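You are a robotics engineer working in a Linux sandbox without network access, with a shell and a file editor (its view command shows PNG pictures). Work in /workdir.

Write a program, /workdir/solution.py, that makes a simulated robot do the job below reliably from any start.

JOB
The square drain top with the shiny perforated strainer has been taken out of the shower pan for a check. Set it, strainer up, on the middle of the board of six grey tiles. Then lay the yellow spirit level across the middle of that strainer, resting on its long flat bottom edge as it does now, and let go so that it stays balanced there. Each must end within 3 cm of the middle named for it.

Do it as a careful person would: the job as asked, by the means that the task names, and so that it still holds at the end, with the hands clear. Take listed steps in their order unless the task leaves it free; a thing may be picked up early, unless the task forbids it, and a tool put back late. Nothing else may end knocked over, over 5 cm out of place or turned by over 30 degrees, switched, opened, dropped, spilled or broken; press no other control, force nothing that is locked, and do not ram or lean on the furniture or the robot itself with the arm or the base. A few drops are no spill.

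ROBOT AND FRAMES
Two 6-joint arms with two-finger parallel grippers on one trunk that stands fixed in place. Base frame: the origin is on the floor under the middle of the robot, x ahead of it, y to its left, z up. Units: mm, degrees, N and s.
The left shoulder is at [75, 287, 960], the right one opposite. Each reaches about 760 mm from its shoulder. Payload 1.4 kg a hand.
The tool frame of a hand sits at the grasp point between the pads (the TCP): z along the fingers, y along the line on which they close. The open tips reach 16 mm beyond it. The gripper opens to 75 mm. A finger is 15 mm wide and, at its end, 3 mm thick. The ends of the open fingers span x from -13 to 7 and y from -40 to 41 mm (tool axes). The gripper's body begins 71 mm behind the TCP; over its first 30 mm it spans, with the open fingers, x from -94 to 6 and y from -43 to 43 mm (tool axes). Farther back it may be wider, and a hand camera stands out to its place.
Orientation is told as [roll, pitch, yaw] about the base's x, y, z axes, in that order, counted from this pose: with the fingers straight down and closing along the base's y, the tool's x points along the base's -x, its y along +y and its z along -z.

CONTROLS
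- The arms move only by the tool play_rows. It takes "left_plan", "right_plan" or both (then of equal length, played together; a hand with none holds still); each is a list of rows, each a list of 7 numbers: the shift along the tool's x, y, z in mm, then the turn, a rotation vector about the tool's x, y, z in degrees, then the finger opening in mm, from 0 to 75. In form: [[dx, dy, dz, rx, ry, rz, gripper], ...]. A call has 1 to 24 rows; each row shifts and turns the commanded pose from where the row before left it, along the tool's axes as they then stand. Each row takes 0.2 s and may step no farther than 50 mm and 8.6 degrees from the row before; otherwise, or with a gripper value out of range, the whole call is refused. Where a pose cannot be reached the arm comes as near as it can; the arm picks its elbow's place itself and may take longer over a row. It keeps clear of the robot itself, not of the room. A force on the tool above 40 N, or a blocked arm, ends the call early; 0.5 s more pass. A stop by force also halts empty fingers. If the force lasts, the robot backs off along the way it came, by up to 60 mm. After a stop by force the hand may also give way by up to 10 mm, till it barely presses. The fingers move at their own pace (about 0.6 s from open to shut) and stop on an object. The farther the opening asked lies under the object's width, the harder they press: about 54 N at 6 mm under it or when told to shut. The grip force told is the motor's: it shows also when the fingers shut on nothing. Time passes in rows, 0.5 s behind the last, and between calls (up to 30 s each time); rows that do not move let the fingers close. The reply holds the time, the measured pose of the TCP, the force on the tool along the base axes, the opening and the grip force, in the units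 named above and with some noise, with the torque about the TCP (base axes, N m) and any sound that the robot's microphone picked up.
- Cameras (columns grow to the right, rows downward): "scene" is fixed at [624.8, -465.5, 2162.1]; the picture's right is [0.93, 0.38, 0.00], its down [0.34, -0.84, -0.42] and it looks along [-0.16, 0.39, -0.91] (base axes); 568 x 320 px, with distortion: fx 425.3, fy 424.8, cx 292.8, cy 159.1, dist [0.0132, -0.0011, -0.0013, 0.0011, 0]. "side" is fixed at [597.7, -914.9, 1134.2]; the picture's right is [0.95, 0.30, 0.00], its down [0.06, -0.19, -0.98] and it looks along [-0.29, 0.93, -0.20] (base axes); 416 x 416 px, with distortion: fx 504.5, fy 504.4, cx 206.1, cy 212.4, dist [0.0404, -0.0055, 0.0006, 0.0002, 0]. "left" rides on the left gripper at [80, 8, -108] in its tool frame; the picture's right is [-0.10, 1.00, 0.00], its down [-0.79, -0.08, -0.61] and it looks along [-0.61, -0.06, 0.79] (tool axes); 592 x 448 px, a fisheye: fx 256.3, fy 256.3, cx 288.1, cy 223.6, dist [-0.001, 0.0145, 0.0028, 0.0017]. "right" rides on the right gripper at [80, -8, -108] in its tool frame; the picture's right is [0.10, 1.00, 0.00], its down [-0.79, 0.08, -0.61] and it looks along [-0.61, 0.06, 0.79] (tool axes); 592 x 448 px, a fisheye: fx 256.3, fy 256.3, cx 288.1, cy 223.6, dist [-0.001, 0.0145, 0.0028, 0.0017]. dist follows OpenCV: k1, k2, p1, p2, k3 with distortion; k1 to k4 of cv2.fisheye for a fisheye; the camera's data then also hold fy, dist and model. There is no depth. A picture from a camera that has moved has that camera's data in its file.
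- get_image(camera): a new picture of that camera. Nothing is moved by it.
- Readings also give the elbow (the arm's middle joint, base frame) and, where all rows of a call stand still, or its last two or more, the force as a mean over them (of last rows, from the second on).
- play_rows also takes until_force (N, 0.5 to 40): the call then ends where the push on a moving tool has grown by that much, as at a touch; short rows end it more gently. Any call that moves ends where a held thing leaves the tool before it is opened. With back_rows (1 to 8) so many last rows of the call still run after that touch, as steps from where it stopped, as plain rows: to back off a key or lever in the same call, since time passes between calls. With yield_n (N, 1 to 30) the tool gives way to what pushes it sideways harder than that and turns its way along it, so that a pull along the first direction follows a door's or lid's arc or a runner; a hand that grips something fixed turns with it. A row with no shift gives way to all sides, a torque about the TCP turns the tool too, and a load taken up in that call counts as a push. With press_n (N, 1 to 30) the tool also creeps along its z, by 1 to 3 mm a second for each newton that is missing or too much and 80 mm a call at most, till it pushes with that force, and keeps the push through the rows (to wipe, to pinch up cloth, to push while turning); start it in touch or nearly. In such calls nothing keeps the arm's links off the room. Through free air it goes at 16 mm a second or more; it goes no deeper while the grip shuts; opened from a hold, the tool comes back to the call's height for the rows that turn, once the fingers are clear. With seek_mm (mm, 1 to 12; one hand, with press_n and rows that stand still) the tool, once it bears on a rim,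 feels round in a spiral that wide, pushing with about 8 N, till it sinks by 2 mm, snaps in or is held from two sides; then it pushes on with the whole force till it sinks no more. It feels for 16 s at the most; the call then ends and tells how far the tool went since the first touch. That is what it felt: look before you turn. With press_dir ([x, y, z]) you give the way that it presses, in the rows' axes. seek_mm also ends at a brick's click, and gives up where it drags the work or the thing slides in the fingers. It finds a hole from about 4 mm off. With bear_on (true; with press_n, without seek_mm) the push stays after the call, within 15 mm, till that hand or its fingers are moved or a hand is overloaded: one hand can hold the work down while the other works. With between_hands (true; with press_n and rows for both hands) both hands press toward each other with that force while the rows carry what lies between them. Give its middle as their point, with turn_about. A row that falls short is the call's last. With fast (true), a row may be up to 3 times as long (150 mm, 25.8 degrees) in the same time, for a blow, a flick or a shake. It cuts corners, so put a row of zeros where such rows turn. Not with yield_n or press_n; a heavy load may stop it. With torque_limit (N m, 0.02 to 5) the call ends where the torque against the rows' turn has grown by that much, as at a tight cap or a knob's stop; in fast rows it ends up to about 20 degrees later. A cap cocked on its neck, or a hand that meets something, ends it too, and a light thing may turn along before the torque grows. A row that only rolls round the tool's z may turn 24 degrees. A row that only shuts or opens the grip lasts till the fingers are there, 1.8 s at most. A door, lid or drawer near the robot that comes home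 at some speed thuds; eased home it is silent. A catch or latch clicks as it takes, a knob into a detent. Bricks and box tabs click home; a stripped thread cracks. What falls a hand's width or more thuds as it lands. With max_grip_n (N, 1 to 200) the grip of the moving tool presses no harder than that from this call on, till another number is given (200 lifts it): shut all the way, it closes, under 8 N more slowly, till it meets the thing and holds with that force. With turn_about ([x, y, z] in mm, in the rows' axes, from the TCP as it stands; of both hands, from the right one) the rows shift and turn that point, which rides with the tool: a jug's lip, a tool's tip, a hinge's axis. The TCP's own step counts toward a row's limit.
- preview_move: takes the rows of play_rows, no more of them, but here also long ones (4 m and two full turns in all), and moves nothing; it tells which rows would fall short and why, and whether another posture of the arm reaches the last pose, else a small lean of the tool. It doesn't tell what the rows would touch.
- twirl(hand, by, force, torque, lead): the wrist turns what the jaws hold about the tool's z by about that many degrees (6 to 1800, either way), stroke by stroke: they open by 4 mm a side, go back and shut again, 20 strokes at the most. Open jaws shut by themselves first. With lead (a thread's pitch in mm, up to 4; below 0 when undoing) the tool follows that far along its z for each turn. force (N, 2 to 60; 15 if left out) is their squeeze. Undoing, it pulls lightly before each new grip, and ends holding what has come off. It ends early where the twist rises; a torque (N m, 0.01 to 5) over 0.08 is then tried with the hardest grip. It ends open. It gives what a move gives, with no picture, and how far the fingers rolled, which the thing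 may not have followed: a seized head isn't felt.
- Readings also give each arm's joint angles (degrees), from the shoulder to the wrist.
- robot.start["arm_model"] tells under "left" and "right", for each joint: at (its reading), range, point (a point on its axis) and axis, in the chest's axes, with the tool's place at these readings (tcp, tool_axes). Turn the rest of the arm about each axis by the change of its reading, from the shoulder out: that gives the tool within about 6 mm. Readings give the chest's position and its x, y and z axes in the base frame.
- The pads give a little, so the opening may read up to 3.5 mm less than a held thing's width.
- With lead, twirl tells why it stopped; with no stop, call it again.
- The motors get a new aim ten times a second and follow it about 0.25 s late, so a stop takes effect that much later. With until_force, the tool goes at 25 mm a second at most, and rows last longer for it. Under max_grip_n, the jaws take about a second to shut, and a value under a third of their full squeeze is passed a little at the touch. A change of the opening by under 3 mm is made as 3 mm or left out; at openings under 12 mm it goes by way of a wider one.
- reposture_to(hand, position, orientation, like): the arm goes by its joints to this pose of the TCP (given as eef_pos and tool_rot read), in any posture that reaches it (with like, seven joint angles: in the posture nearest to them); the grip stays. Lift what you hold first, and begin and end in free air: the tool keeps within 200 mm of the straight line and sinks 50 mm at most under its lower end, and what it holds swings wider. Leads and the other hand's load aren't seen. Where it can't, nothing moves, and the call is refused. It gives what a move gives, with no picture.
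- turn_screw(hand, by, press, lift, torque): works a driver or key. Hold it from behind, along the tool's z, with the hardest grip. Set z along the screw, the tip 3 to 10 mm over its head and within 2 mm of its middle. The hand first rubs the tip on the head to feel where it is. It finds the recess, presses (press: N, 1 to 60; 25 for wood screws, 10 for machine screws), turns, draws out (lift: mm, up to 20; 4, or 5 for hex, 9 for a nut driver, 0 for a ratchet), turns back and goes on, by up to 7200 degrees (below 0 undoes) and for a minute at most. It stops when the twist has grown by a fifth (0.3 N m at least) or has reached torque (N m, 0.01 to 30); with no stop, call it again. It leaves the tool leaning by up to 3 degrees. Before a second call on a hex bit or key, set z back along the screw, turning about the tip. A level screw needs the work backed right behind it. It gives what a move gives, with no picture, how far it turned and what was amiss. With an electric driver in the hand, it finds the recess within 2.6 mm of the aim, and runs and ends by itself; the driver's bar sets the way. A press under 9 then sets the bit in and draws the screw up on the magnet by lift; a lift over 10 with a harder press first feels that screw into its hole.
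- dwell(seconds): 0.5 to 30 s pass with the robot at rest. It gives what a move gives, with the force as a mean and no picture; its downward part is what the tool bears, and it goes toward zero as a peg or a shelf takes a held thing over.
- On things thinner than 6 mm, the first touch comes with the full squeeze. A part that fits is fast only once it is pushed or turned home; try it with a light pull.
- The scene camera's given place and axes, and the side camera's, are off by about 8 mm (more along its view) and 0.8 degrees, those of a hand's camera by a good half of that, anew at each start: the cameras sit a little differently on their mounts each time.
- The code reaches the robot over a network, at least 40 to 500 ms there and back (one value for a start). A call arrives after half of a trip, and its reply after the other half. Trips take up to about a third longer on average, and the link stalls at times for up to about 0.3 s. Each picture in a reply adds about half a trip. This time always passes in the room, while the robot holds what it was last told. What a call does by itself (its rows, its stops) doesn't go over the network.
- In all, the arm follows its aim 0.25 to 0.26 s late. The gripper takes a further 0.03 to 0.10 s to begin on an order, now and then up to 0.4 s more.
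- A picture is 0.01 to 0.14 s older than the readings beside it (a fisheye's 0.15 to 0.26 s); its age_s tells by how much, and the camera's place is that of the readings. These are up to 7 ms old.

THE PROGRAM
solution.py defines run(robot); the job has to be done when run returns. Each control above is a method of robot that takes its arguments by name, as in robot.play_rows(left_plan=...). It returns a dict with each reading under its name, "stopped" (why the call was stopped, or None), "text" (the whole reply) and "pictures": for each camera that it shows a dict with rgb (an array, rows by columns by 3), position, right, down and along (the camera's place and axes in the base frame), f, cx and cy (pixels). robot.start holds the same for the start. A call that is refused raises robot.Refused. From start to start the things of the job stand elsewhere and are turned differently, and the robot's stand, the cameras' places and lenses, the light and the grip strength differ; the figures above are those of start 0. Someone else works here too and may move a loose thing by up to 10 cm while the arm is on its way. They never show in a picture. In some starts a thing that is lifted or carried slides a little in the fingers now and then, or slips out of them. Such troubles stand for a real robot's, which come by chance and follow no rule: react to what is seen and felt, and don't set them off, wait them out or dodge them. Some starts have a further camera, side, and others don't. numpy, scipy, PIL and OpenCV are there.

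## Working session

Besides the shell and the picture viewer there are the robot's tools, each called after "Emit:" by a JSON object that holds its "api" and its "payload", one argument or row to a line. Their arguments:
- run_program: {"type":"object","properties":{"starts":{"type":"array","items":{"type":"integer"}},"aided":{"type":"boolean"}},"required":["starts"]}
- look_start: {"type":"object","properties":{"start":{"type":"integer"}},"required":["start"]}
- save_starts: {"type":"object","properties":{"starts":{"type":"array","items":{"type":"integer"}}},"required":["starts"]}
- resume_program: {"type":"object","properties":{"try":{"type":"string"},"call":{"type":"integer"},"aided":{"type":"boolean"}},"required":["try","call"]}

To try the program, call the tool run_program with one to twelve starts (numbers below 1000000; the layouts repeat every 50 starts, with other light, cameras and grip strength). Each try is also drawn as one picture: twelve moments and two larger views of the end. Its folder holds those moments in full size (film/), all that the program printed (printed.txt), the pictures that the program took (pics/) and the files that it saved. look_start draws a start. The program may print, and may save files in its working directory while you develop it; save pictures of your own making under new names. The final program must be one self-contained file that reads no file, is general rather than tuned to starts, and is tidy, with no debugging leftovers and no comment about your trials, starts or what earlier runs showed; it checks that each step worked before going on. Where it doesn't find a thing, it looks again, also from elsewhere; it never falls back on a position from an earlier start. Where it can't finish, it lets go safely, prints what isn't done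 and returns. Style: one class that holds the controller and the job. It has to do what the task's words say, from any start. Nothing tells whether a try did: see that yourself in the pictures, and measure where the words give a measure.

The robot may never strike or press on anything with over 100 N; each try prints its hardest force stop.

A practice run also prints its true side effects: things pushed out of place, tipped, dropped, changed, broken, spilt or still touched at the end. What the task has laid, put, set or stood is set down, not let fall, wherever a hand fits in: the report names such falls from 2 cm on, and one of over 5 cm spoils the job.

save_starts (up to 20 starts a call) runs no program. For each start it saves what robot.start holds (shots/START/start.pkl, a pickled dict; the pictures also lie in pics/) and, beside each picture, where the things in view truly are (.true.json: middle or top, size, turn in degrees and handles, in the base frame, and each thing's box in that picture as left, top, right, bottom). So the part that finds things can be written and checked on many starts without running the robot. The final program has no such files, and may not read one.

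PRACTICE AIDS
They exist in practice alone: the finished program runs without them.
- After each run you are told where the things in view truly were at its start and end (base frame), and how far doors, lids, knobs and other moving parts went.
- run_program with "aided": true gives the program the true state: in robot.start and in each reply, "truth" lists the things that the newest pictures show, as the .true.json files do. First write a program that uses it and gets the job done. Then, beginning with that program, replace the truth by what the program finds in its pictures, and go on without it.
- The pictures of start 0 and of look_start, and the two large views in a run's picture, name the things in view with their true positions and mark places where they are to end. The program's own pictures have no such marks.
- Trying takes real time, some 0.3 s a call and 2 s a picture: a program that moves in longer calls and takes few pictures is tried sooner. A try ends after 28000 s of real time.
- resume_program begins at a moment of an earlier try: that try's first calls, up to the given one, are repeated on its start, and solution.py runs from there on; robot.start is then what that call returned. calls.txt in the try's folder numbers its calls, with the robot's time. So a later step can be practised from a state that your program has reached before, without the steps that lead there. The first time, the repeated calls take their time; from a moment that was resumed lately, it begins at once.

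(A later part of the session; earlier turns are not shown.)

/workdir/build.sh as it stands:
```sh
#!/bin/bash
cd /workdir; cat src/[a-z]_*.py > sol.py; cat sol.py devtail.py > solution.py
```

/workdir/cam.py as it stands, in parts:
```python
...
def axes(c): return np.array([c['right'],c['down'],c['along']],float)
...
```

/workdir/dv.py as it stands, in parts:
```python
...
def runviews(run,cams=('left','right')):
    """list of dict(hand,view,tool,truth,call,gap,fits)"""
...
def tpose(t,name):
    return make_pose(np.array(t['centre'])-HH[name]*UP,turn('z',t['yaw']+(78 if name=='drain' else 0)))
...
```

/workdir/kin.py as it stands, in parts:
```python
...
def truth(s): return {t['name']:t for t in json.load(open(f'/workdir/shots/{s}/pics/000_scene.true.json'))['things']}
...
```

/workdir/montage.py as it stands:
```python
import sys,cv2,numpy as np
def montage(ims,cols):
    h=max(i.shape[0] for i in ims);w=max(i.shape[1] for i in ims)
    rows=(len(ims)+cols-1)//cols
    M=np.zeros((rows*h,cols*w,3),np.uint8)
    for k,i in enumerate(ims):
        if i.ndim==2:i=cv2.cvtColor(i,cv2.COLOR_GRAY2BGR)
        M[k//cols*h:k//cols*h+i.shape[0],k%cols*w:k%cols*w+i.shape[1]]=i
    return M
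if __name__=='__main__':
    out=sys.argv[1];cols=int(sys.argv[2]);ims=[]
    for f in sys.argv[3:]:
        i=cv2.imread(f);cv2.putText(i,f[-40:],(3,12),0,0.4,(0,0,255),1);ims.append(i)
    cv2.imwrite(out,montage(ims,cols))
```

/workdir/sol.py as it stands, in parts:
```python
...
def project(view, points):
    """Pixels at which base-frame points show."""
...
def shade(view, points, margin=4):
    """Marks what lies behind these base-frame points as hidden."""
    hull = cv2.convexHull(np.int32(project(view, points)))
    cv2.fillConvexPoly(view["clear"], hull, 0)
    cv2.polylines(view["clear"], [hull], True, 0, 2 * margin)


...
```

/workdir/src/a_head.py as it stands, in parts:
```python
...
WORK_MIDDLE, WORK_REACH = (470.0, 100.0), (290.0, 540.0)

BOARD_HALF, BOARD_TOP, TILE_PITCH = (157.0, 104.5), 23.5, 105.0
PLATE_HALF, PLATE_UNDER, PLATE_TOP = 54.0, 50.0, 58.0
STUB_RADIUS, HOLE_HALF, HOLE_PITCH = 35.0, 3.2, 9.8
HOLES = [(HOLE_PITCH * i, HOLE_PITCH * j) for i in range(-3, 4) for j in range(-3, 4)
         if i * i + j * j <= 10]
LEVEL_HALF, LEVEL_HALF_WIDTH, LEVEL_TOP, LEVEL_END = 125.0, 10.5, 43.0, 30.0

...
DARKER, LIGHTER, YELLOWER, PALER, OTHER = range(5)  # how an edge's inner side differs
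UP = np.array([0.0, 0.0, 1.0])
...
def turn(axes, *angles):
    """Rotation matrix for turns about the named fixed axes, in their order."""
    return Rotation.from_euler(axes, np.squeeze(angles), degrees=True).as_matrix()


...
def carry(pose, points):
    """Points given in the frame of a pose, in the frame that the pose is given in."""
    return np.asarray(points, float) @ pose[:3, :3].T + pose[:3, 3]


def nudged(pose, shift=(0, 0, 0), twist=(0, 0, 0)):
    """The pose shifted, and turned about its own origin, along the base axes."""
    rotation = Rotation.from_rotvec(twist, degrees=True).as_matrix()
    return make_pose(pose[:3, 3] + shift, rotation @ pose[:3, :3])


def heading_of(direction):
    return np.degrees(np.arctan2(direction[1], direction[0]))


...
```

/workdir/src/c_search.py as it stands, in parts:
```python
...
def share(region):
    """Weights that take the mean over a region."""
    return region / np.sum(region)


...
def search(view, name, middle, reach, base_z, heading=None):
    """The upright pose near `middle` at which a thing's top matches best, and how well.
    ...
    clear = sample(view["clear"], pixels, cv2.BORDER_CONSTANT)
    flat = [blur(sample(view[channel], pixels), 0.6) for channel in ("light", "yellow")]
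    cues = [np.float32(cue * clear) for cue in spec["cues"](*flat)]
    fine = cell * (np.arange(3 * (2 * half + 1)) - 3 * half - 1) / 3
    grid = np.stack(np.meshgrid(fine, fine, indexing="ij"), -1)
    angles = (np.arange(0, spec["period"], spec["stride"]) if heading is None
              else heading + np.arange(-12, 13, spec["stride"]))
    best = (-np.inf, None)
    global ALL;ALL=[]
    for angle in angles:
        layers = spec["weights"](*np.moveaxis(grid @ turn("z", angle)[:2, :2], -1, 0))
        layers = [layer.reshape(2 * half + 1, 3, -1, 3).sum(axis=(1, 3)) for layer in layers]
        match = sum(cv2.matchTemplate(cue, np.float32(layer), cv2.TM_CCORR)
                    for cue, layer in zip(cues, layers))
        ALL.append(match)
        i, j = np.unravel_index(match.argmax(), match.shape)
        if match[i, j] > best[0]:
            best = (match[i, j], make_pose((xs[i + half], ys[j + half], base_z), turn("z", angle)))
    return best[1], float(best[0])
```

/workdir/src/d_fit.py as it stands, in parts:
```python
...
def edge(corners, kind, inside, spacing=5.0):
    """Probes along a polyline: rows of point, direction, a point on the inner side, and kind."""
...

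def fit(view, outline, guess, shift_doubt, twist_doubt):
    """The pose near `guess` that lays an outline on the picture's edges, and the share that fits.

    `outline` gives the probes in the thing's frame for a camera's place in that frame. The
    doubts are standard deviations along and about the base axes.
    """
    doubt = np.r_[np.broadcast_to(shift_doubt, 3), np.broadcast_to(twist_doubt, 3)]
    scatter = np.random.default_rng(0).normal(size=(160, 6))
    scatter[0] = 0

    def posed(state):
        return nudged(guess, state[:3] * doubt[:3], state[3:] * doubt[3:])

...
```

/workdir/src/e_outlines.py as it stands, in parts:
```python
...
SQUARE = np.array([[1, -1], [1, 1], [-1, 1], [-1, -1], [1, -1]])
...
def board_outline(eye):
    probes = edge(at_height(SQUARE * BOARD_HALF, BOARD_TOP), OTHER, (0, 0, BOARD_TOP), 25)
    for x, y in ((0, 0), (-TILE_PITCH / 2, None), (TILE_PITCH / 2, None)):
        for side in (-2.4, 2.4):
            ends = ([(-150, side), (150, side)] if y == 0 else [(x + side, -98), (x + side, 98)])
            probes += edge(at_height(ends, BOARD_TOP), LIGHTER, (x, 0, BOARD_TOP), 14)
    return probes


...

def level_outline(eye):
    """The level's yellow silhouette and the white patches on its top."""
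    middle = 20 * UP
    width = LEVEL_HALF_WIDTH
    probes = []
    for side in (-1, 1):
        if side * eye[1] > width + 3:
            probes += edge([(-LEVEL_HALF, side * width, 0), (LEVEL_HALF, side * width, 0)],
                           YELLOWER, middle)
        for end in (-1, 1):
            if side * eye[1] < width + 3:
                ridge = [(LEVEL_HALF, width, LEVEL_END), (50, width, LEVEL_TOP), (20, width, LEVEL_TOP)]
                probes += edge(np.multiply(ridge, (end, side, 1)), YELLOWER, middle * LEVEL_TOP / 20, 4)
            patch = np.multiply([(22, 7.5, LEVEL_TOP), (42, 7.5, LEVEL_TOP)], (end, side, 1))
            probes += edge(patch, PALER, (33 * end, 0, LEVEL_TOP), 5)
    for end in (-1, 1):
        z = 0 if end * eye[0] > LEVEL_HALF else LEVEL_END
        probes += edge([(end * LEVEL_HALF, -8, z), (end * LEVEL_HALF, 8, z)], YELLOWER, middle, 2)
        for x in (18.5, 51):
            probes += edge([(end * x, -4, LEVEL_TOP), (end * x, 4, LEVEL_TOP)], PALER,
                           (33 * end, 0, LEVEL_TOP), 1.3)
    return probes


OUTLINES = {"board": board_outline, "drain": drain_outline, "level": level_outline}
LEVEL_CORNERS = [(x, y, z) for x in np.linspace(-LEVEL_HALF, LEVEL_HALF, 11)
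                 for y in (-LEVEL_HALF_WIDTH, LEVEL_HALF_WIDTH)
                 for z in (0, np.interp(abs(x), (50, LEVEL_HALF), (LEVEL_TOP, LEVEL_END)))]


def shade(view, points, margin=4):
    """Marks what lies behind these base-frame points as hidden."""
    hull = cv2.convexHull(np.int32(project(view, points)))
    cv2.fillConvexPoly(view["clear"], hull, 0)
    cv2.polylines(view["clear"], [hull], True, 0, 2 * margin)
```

View /workdir/tmp/m2.png

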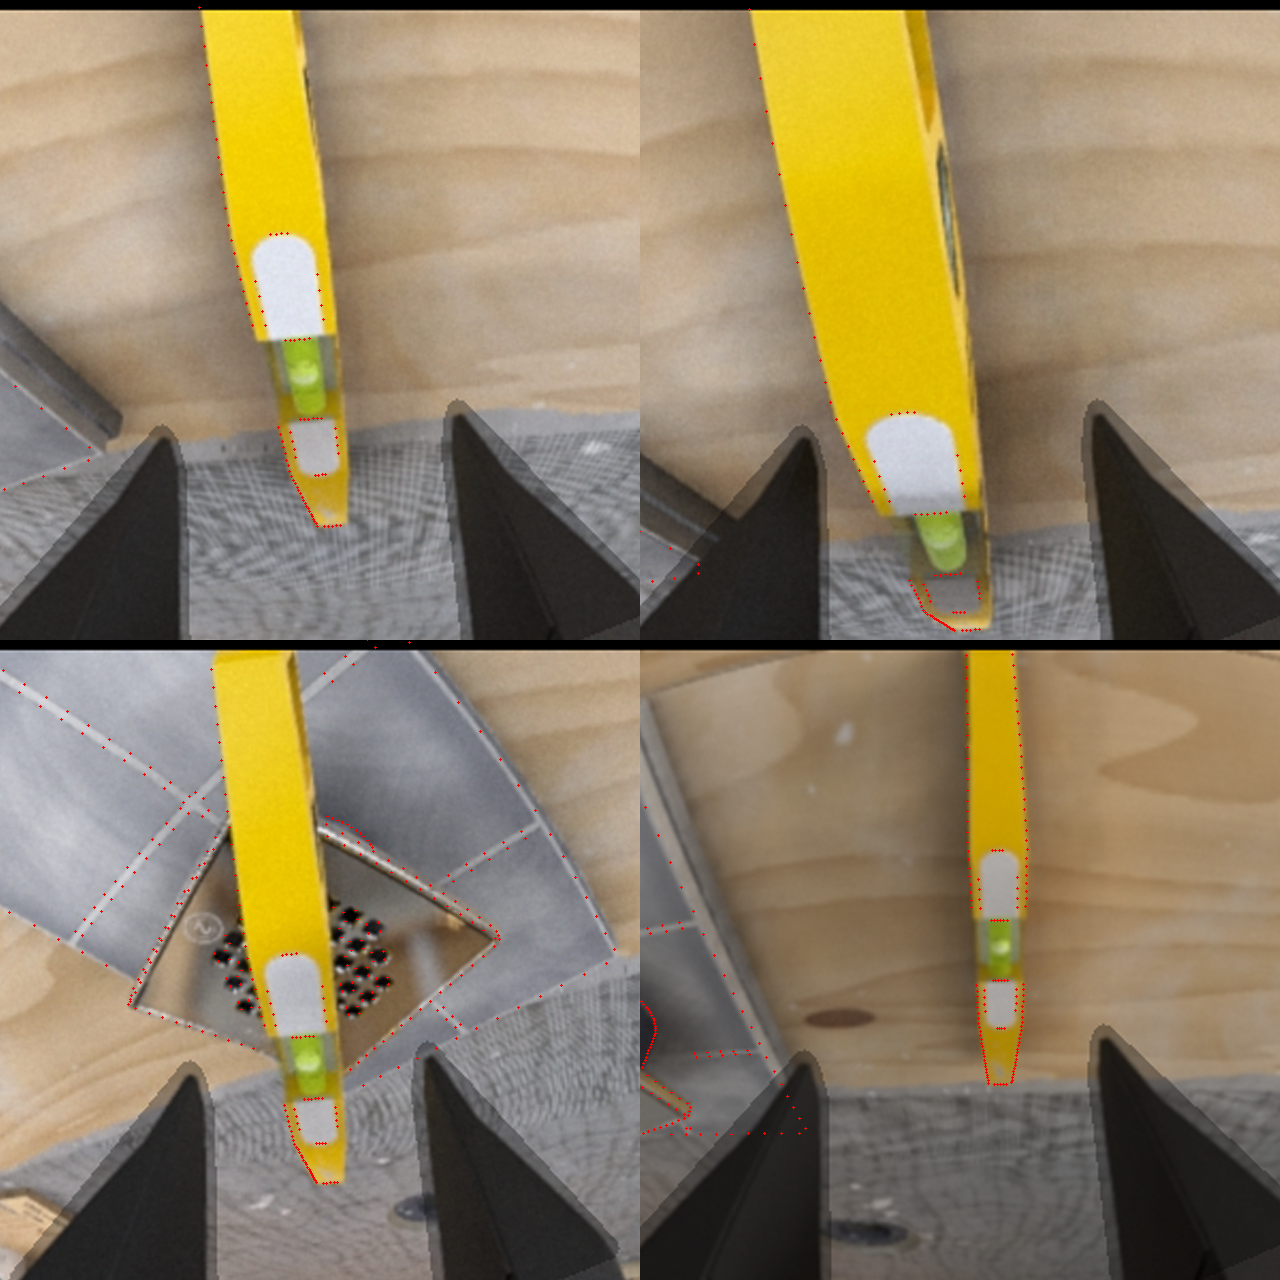

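```bash
cd /workdir && python - <<'EOF'
import re
p='src/a_head.py';s=open(p).read()
s=s.replace("BOARD_HALF, BOARD_TOP, TILE_PITCH = (157.0, 104.5), 23.5, 105.0","BOARD_HALF, BOARD_TOP, TILE_PITCH = (156.0, 104.0), 23.5, 104.6")
s=s.replace("PLATE_HALF, PLATE_UNDER, PLATE_TOP = 54.0, 50.0, 58.0","PLATE_HALF, PLATE_UNDER, PLATE_TOP = 53.0, 50.0, 58.0")
s=s.replace("35.0, 3.2, 9.8","35.0, 3.1, 9.85")
s=s.replace("LEVEL_HALF, LEVEL_HALF_WIDTH, LEVEL_TOP, LEVEL_END = 125.0, 10.5, 43.0, 30.0",
"LEVEL_HALF, LEVEL_HALF_WIDTH, LEVEL_TOP = 125.0, 11.0, 42.5\nLEVEL_RIDGE = np.array([[125, 7.2, 28.5], [52.5, 11, 41.5], [20, 11, 41.5]])  # from an end to the vial")
open(p,'w').write(s)
p='src/e_outlines.py';s=open(p).read()
a=s.index('def level_outline');b=s.index('def shade')
s=s[:a]+'''def level_outline(eye):
    """The level's yellow silhouette and the white patches on its top."""
    probes = []
    for end in (-1, 1):
        patch = (35 * end, 0, LEVEL_TOP)
        for side in (-1, 1):
            ridge = LEVEL_RIDGE * (end, side, 1)
            silhouette = ridge if side * eye[1] < 14 else ridge * (1, 0.9, 0)
            probes += edge(silhouette, YELLOWER, silhouette[1] * (1, 0, 1), 4)
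            probes += edge([(x * end, 7.6 * side, LEVEL_TOP) for x in (22, 42)], PALER, patch, 5)
        z = 0 if end * eye[0] > LEVEL_HALF else LEVEL_RIDGE[0, 2]
        probes += edge([(end * LEVEL_HALF, y, z) for y in (-5, 5)], YELLOWER, 20 * UP, 1.3)
        for x in (18, 52.7):
            probes += edge([(end * x, y, LEVEL_TOP) for y in (-3, 3)], PALER, patch, 1)
    return probes


OUTLINES = {"board": board_outline, "drain": drain_outline, "level": level_outline}
CORNERS = {
    "drain": [(*corner, z) for corner in SQUARE * PLATE_HALF for z in (PLATE_UNDER, PLATE_TOP)]
    + [turn("z", angle) @ (STUB_RADIUS, 0, 0) for angle in range(0, 360, 30)],
    "level": [LEVEL_RIDGE[0] * (end, side, up) for end in (-1, 1) for side in (-1, 1) for up in (0, 1)]
    + [(x, y, z) for x in np.linspace(-70, 70, 7) for y in (-11, 11) for z in (0, LEVEL_TOP)],
}
LEVEL_CORNERS = CORNERS["level"]


'''+s[b:]
s=s.replace("for side in (-2.4, 2.4):","for side in (-2.1, 2.1):").replace("LIGHTER, (x, 0, BOARD_TOP), 14)","LIGHTER, (x, 0, BOARD_TOP), 10)").replace("OTHER, (0, 0, BOARD_TOP), 25)","OTHER, (0, 0, BOARD_TOP), 15)")
open(p,'w').write(s)
p='src/c_search.py';s=open(p).read()
s=s.replace("    global ALL;ALL=[]\n","").replace("        ALL.append(match)\n","");open(p,'w').write(s)
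p='src/d_fit.py';s=open(p).read()
s=re.sub(r"    global DBG.*\n","",s);open(p,'w').write(s)
EOF
./build.sh; cat > t6.py <<'EOF'
from dv import *
ims=[];sc=[]
for r in ('009_start4','009_start9','009_start12'):
    V=runviews(r,('right','scene'))
    R=[o for o in V if o['hand']=='right'];S=[o for o in V if o['hand']=='scene']
    for o in R[4:6]:ims.append(cv2.resize(o['view']['rgb'][:330,...,::-1].astype(np.uint8),None,fx=.8,fy=.8,interpolation=cv2.INTER_AREA))
    o=S[1];c=project(o['view'],np.array(o['truth']['board']['centre'])).astype(int)
    ims.append(cv2.resize(cv2.getRectSubPix(o['view']['rgb'][...,::-1].astype(np.uint8),(236,132),tuple(map(float,c))),None,fx=2,fy=2))
cv2.imwrite('tmp/m1.png',montage(ims,3))
EOF
python t6.py
```

```text
(no output)
```

View /workdir/tmp/m1.png

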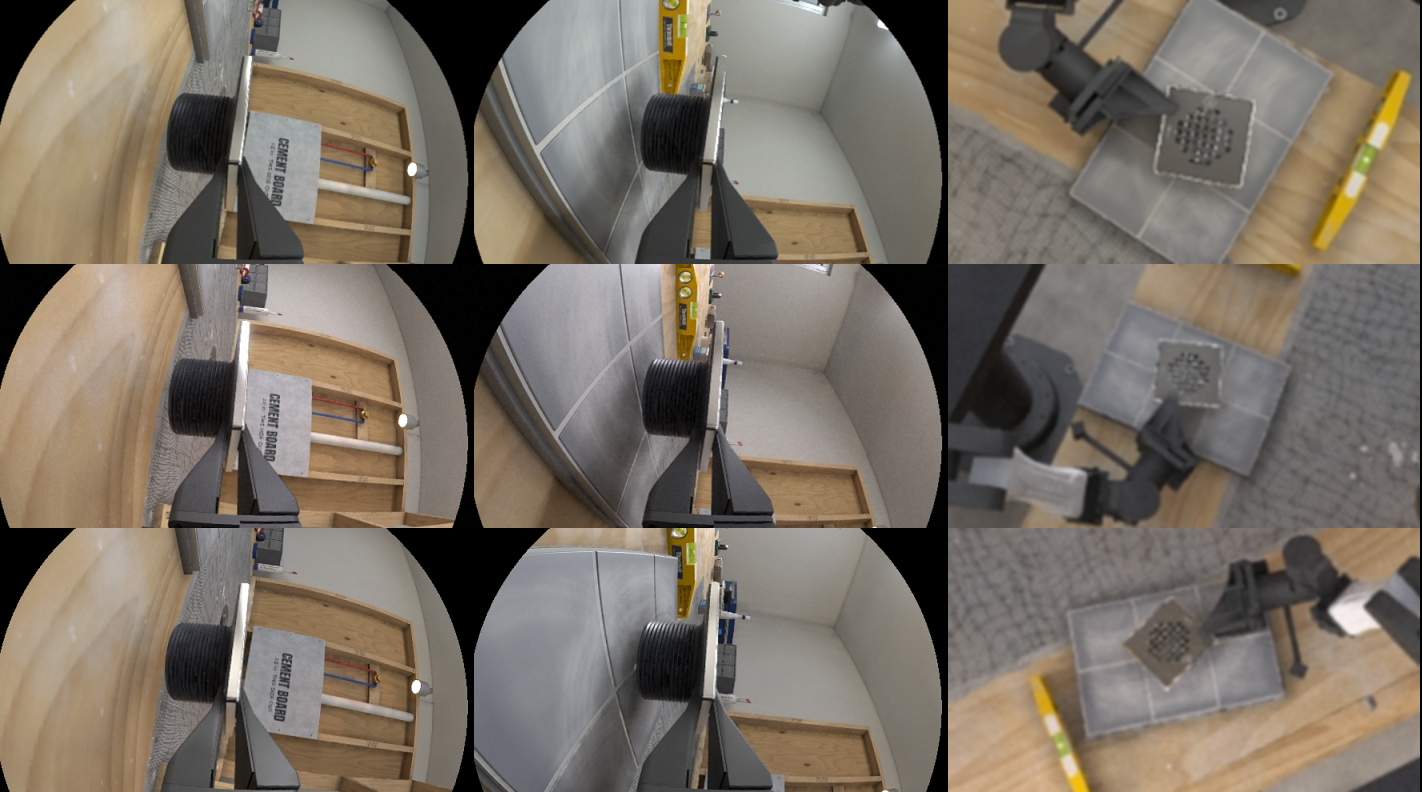

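```bash
cd /workdir && for r in runs/008_* runs/009_*; do echo "${r:9}: $(grep -E 'FIT.* level' $r/printed.txt | tail -n +4 | sed -E 's/.*(q[0-9.]+).* d (\[[^]]*\]).*/\1\2/; s/ +/ /g' | tr '\n' ' ') | $(grep -E 'FIT.* drain' $r/printed.txt | sed -n 5p | sed -E 's/.*(q[0-9.]+).* d (\[[^]]*\]).*/\1\2/; s/ +/ /g')"; done; grep -E 'FIT|~' runs/009_start13/printed.txt | tail -14 | cut -c1-150
```

```text
start0: q0.71[-3.1 -4.2 2.7] q0.77[-0.7 0.9 0.2] q0.70[-0.5 -0.1 0.3] q0.71[-0.4 -0.1 0.2]  | q0.86[1.7 1.4 0.5]
start1: q0.73[-4.1 -4.1 1.7] q0.80[ 0. 0. -0.] q0.71[-0.4 0.3 0.1] q0.70[-1.1 0.4 0.4]  | q0.85[-1.1 2.3 3. ]
start2: q0.66[ 2.1 1.1 -0.6] q0.73[-0.5 0.4 0.7] q0.64[ 0.2 0.3 -0.3] q0.68[-1.5 0.6 0.8]  | q0.87[0.8 0.1 3.5]
start10: q0.72[-2.7 1.5 2. ] q0.74[-0.2 1.3 0.5] q0.67[-0. 0.7 0.4] q0.69[-0.2 0.8 0.3]  | q0.94[3.3 1.9 6.3]
start11: q0.61[-2.2 -0.5 1.9] q0.63[-0.7 0.4 0.4] q0.65[-0.8 0.7 0.6] q0.67[-0.5 -0.5 0. ]  | q0.88[-7.4 0.6 3.3]
start12: q0.23[-1. 2.7 -1.3]  | q0.87[2.8 2.7 5.1]
start13: q0.61[-1.2 -5.5 2.2] q0.65[-1.4 1.2 -4.3] q0.63[ 2.1 -1.3 -1.4] q0.68[ 0.2 -0.6 -0.2]  | q0.88[0.7 2. 4.4]
start14: q0.70[ 0.3 1.8 -0.1] q0.65[0.1 0.5 0.4] q0.71[-0.2 0.5 0.2] q0.66[-0. 0.8 0.2]  | q0.91[2.7 4.7 5.3]
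start3: q0.67[-2.7 -0.5 1.3] q0.81[-1.5 0.3 0.6] q0.74[0.1 0.3 0.1] q0.71[-0.6 0.6 0.3]  | q0.89[1.8 0.4 5. ]
start4: q0.61[ 0.6 1.1 -0.2] q0.69[-1. 1. -1.5] q0.70[-0.4 1.3 -6.1] q0.75[ 0.7 0.2 -0.5]  | q0.90[5.8 3.5 5.1]
start5: q0.70[-2.3 -3.7 1.5] q0.73[-0.1 0.2 -0.1] q0.72[-0.2 0.1 0.1] q0.77[ 0.5 -0. -0.2]  | q0.86[2.9 3.9 4.9]
start6: q0.71[1.4 0.1 0.2] q0.65[-0.6 0.5 -4.2] q0.77[-0.4 1.9 -4.4] q0.77[ 0.6 0.6 -0.2]  | q0.94[2.2 3.6 5.7]
start7: q0.58[ 0.8 -2.6 -2.3] q0.75[-0.8 1.6 -2.6] q0.69[ 0.9 0.8 -0.3] q0.70[-0.1 1. 0.4]  | q0.88[5. 2. 3.5]
start8: q0.74[-0.4 -0.9 0.7] q0.79[-1.8 0.8 1.1] q0.68[-1. 0.9 0.8] q0.71[ 0.7 -0.4 -0.5]  | q0.89[-0.1 0.4 4. ]
start9: q0.73[0.6 1.1 1.5] q0.75[-0.4 0.2 0.2] q0.68[-0.9 0.2 0.4] q0.72[ 0.1 0.2 -0. ]  | q0.89[0.7 2.4 3.3]
  FIT#44 level q0.70 [443.7 284.2 801.9] yaw -1 up [-0.3  7.6] d [-3.3  2.5 -0.6] e [-2.4 -1.9  2.2]
   ~ torped [447.0, 281.0, 928.0] -1.0 tilt 1
  FIT#48 level q0.61 [444.  277.1 912.6] yaw -1 up [-0.7  5.6] d [-1.2 -5.5  2.2] e [-3.2 -1.8  6. ]
   ~ torped [465.0, 133.0, 927.0] -32.0 tilt 2
  FIT#51 level q0.65 [459.  129.6 912.7] yaw -32 up [1.7 5.4] d [-1.4  1.2 -4.3] e [-5.3 -1.4  7. ]
  FIT#51 drain q0.98 [449.4  37.4 828.2] yaw 21 up [-1.1  2.3] d [  3.4 -10.6   4.7] e [ 0.8 -8.5  5.2]
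   ~ torped [455.0, 43.0, 921.0] -33.0 tilt 7
  FIT#55 level q0.63 [451.2  38.1 905.8] yaw -33 up [-1.2  2.7] d [ 2.1 -1.3 -1.4] e [-4.2 -3.8  6.3]
  FIT#55 drain q0.92 [451.7  35.1 823.7] yaw 21 up [-0.8  2. ] d [ 2.3 -2.2 -4.5] e [  3.3 -10.9   0.7]
   ~ torped [454.0, 42.0, 909.0] -33.0 tilt 7
  FIT#58 level q0.68 [450.5  36.4 892.9] yaw -33 up [-0.5  2.6] d [ 0.2 -0.6 -0.2] e [-3.7 -4.6  5.4]
  FIT#58 drain q0.87 [453.6  36.4 820.6] yaw 22 up [-0.5  1.1] d [ 1.9  1.2 -3.1] e [  5.3 -10.1  -2.4]
   ~ torped [457.0, 40.0, 904.0] -33.0 tilt 7
   ~ torped [458.0, 42.0, 903.0] -33.0 tilt 0
```

```bash
cd /workdir && python - <<'EOF'
p='src/c_search.py';s=open(p).read()
s=s.replace('''                    for cue, layer in zip(cues, layers))
''','''                    for cue, layer in zip(cues, layers))
        in_sight = cv2.matchTemplate(clear, np.float32(share(abs(layers[0]))), cv2.TM_CCORR)
        match /= np.maximum(in_sight, 0.6)
''')
open(p,'w').write(s)
p='src/d_fit.py';s=open(p).read()
s=s.replace("def fit(view, outline, guess, shift_doubt, twist_doubt):","def fit(view, outline, guess, shift_doubt, twist_doubt, axes=np.eye(3)):")
s=s.replace("doubts are standard deviations along and about the base axes.","doubts are standard deviations along and about the columns of `axes`.")
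s=s.replace("nudged(guess, state[:3] * doubt[:3], state[3:] * doubt[3:])","nudged(guess, axes @ (state * doubt)[:3], axes @ (state * doubt)[3:])")
open(p,'w').write(s)
EOF
./build.sh; cat > t7.py <<'EOF'
from dv import *
import time
for r in sorted(glob.glob('runs/00[89]_*')):
    S=runviews(r[5:],('scene',));line=r[9:].ljust(8)
    for o in S[1:]:
        v=o['view'];out='';t0=time.time();P={}
        for n in('level','drain','board'):
            T=tpose(o['truth'][n],n)
            p,m=search(v,n,WORK_MIDDLE,WORK_REACH,T[2,3] if n!='level' else 830);P[n]=p
            if n=='level':p,m=search(v,n,p[:2,3],60,T[2,3],heading_of(p[:3,0]))
            if n!='board':shade(v,carry(p,CORNERS[n]),1)
            e=p[:2,3]-T[:2,3]
            if n=='level':e0=e;out+=f' L{m:.2f}'
            else:out+=f' {n[0]}{m:.2f}({np.linalg.norm(e-e0):.0f})'
        line+=' |'+out
    print(line,round(time.time()-t0,1))
EOF
python t7.py; python - <<'EOF'
import sys;sys.path.insert(0,'/workdir')
import numpy as np
from kin import truth
o=[]
for s in range(30):
    t=truth(s);t={x['name']:x for x in t} if isinstance(t,list) else t
    b=t['tiled sample board'];a=np.radians(b['yaw']);R=np.array([[np.cos(a),-np.sin(a)],[np.sin(a),np.cos(a)]])
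    r=[]
    for n in('torpedo level','square drain top'):
        q=(np.array(t[n]['centre'][:2])-b['centre'][:2])@R;r.append(int(np.linalg.norm(np.maximum(abs(q)-(160,107.5),0))))
    o.append(r)
print(sorted(x[0] for x in o),sorted(x[1] for x in o))
EOF
```

```text
start0   | L1.05 d0.69(13) b0.54(11) | L1.06 d1.10(11) b0.62(11) | L1.01 d0.45(531) b0.54(6) 2.5
start1   | L1.07 d0.66(6) b0.44(5) | L1.06 d1.12(8) b0.55(5) | L1.06 d0.38(398) b0.46(9) 2.7
start2   | L1.10 d1.09(8) b0.63(6) | L1.10 d0.88(6) b0.67(6) | L1.04 d0.84(3) b0.71(2) 3.2
start10  | L0.93 d0.94(7) b0.56(5) | L0.92 d1.15(6) b0.63(5) | L1.29 d0.63(4) b0.68(5) 3.5
start11  | L0.90 d0.51(245) b0.57(5) | L0.91 d0.84(4) b0.83(2) | L1.02 d0.50(29) b0.72(4) 2.4
start12  | L0.88 d0.82(9) b0.75(8) | L0.87 d1.01(6) b0.88(8) 2.6
start13  | L1.04 d1.22(3) b0.67(2) | L1.04 d1.16(3) b0.78(1) | L1.14 d0.91(4) b0.74(3) 2.6
start14  | L1.01 d0.97(4) b0.79(4) | L1.01 d1.28(3) b0.87(3) | L0.91 d0.95(2) b0.80(2) 2.4
start3   | L1.07 d1.10(5) b0.64(2) | L1.06 d1.05(4) b0.71(5) | L1.16 d0.78(1) b0.72(1) 2.6
start4   | L1.01 d0.84(4) b0.70(3) | L1.01 d1.25(4) b0.79(3) | L1.15 d0.95(1) b0.83(2) 2.6
start5   | L1.08 d1.13(6) b0.73(3) | L1.08 d1.28(6) b0.85(5) | L0.94 d1.12(4) b0.85(3) 2.5
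start6   | L1.06 d0.73(13) b0.61(11) | L1.06 d1.09(12) b0.71(11) | L0.86 d0.62(2) b0.68(3) 2.4
start7   | L1.02 d1.02(5) b0.69(2) | L1.03 d1.25(4) b0.79(2) | L1.11 d0.83(4) b0.78(2) 2.4
start8   | L1.03 d1.06(6) b0.56(4) | L1.02 d1.57(4) b0.67(4) | L1.06 d1.36(1) b0.73(2) 2.3
start9   | L1.02 d0.57(1) b0.53(2) | L1.02 d1.03(5) b0.68(6) | L1.23 d0.46(4) b0.70(3) 2.9
[30, 31, 32, 69, 79, 81, 89, 99, 105, 108, 109, 123, 131, 132, 134, 136, 138, 139, 146, 150, 157, 177, 179, 180, 181, 187, 191, 194, 227, 306] [76, 79, 88, 93, 103, 105, 110, 114, 119, 119, 126, 126, 128, 130, 134, 142, 146, 153, 155, 159, 168, 171, 175, 177, 178, 187, 188, 198, 240, 241]
```

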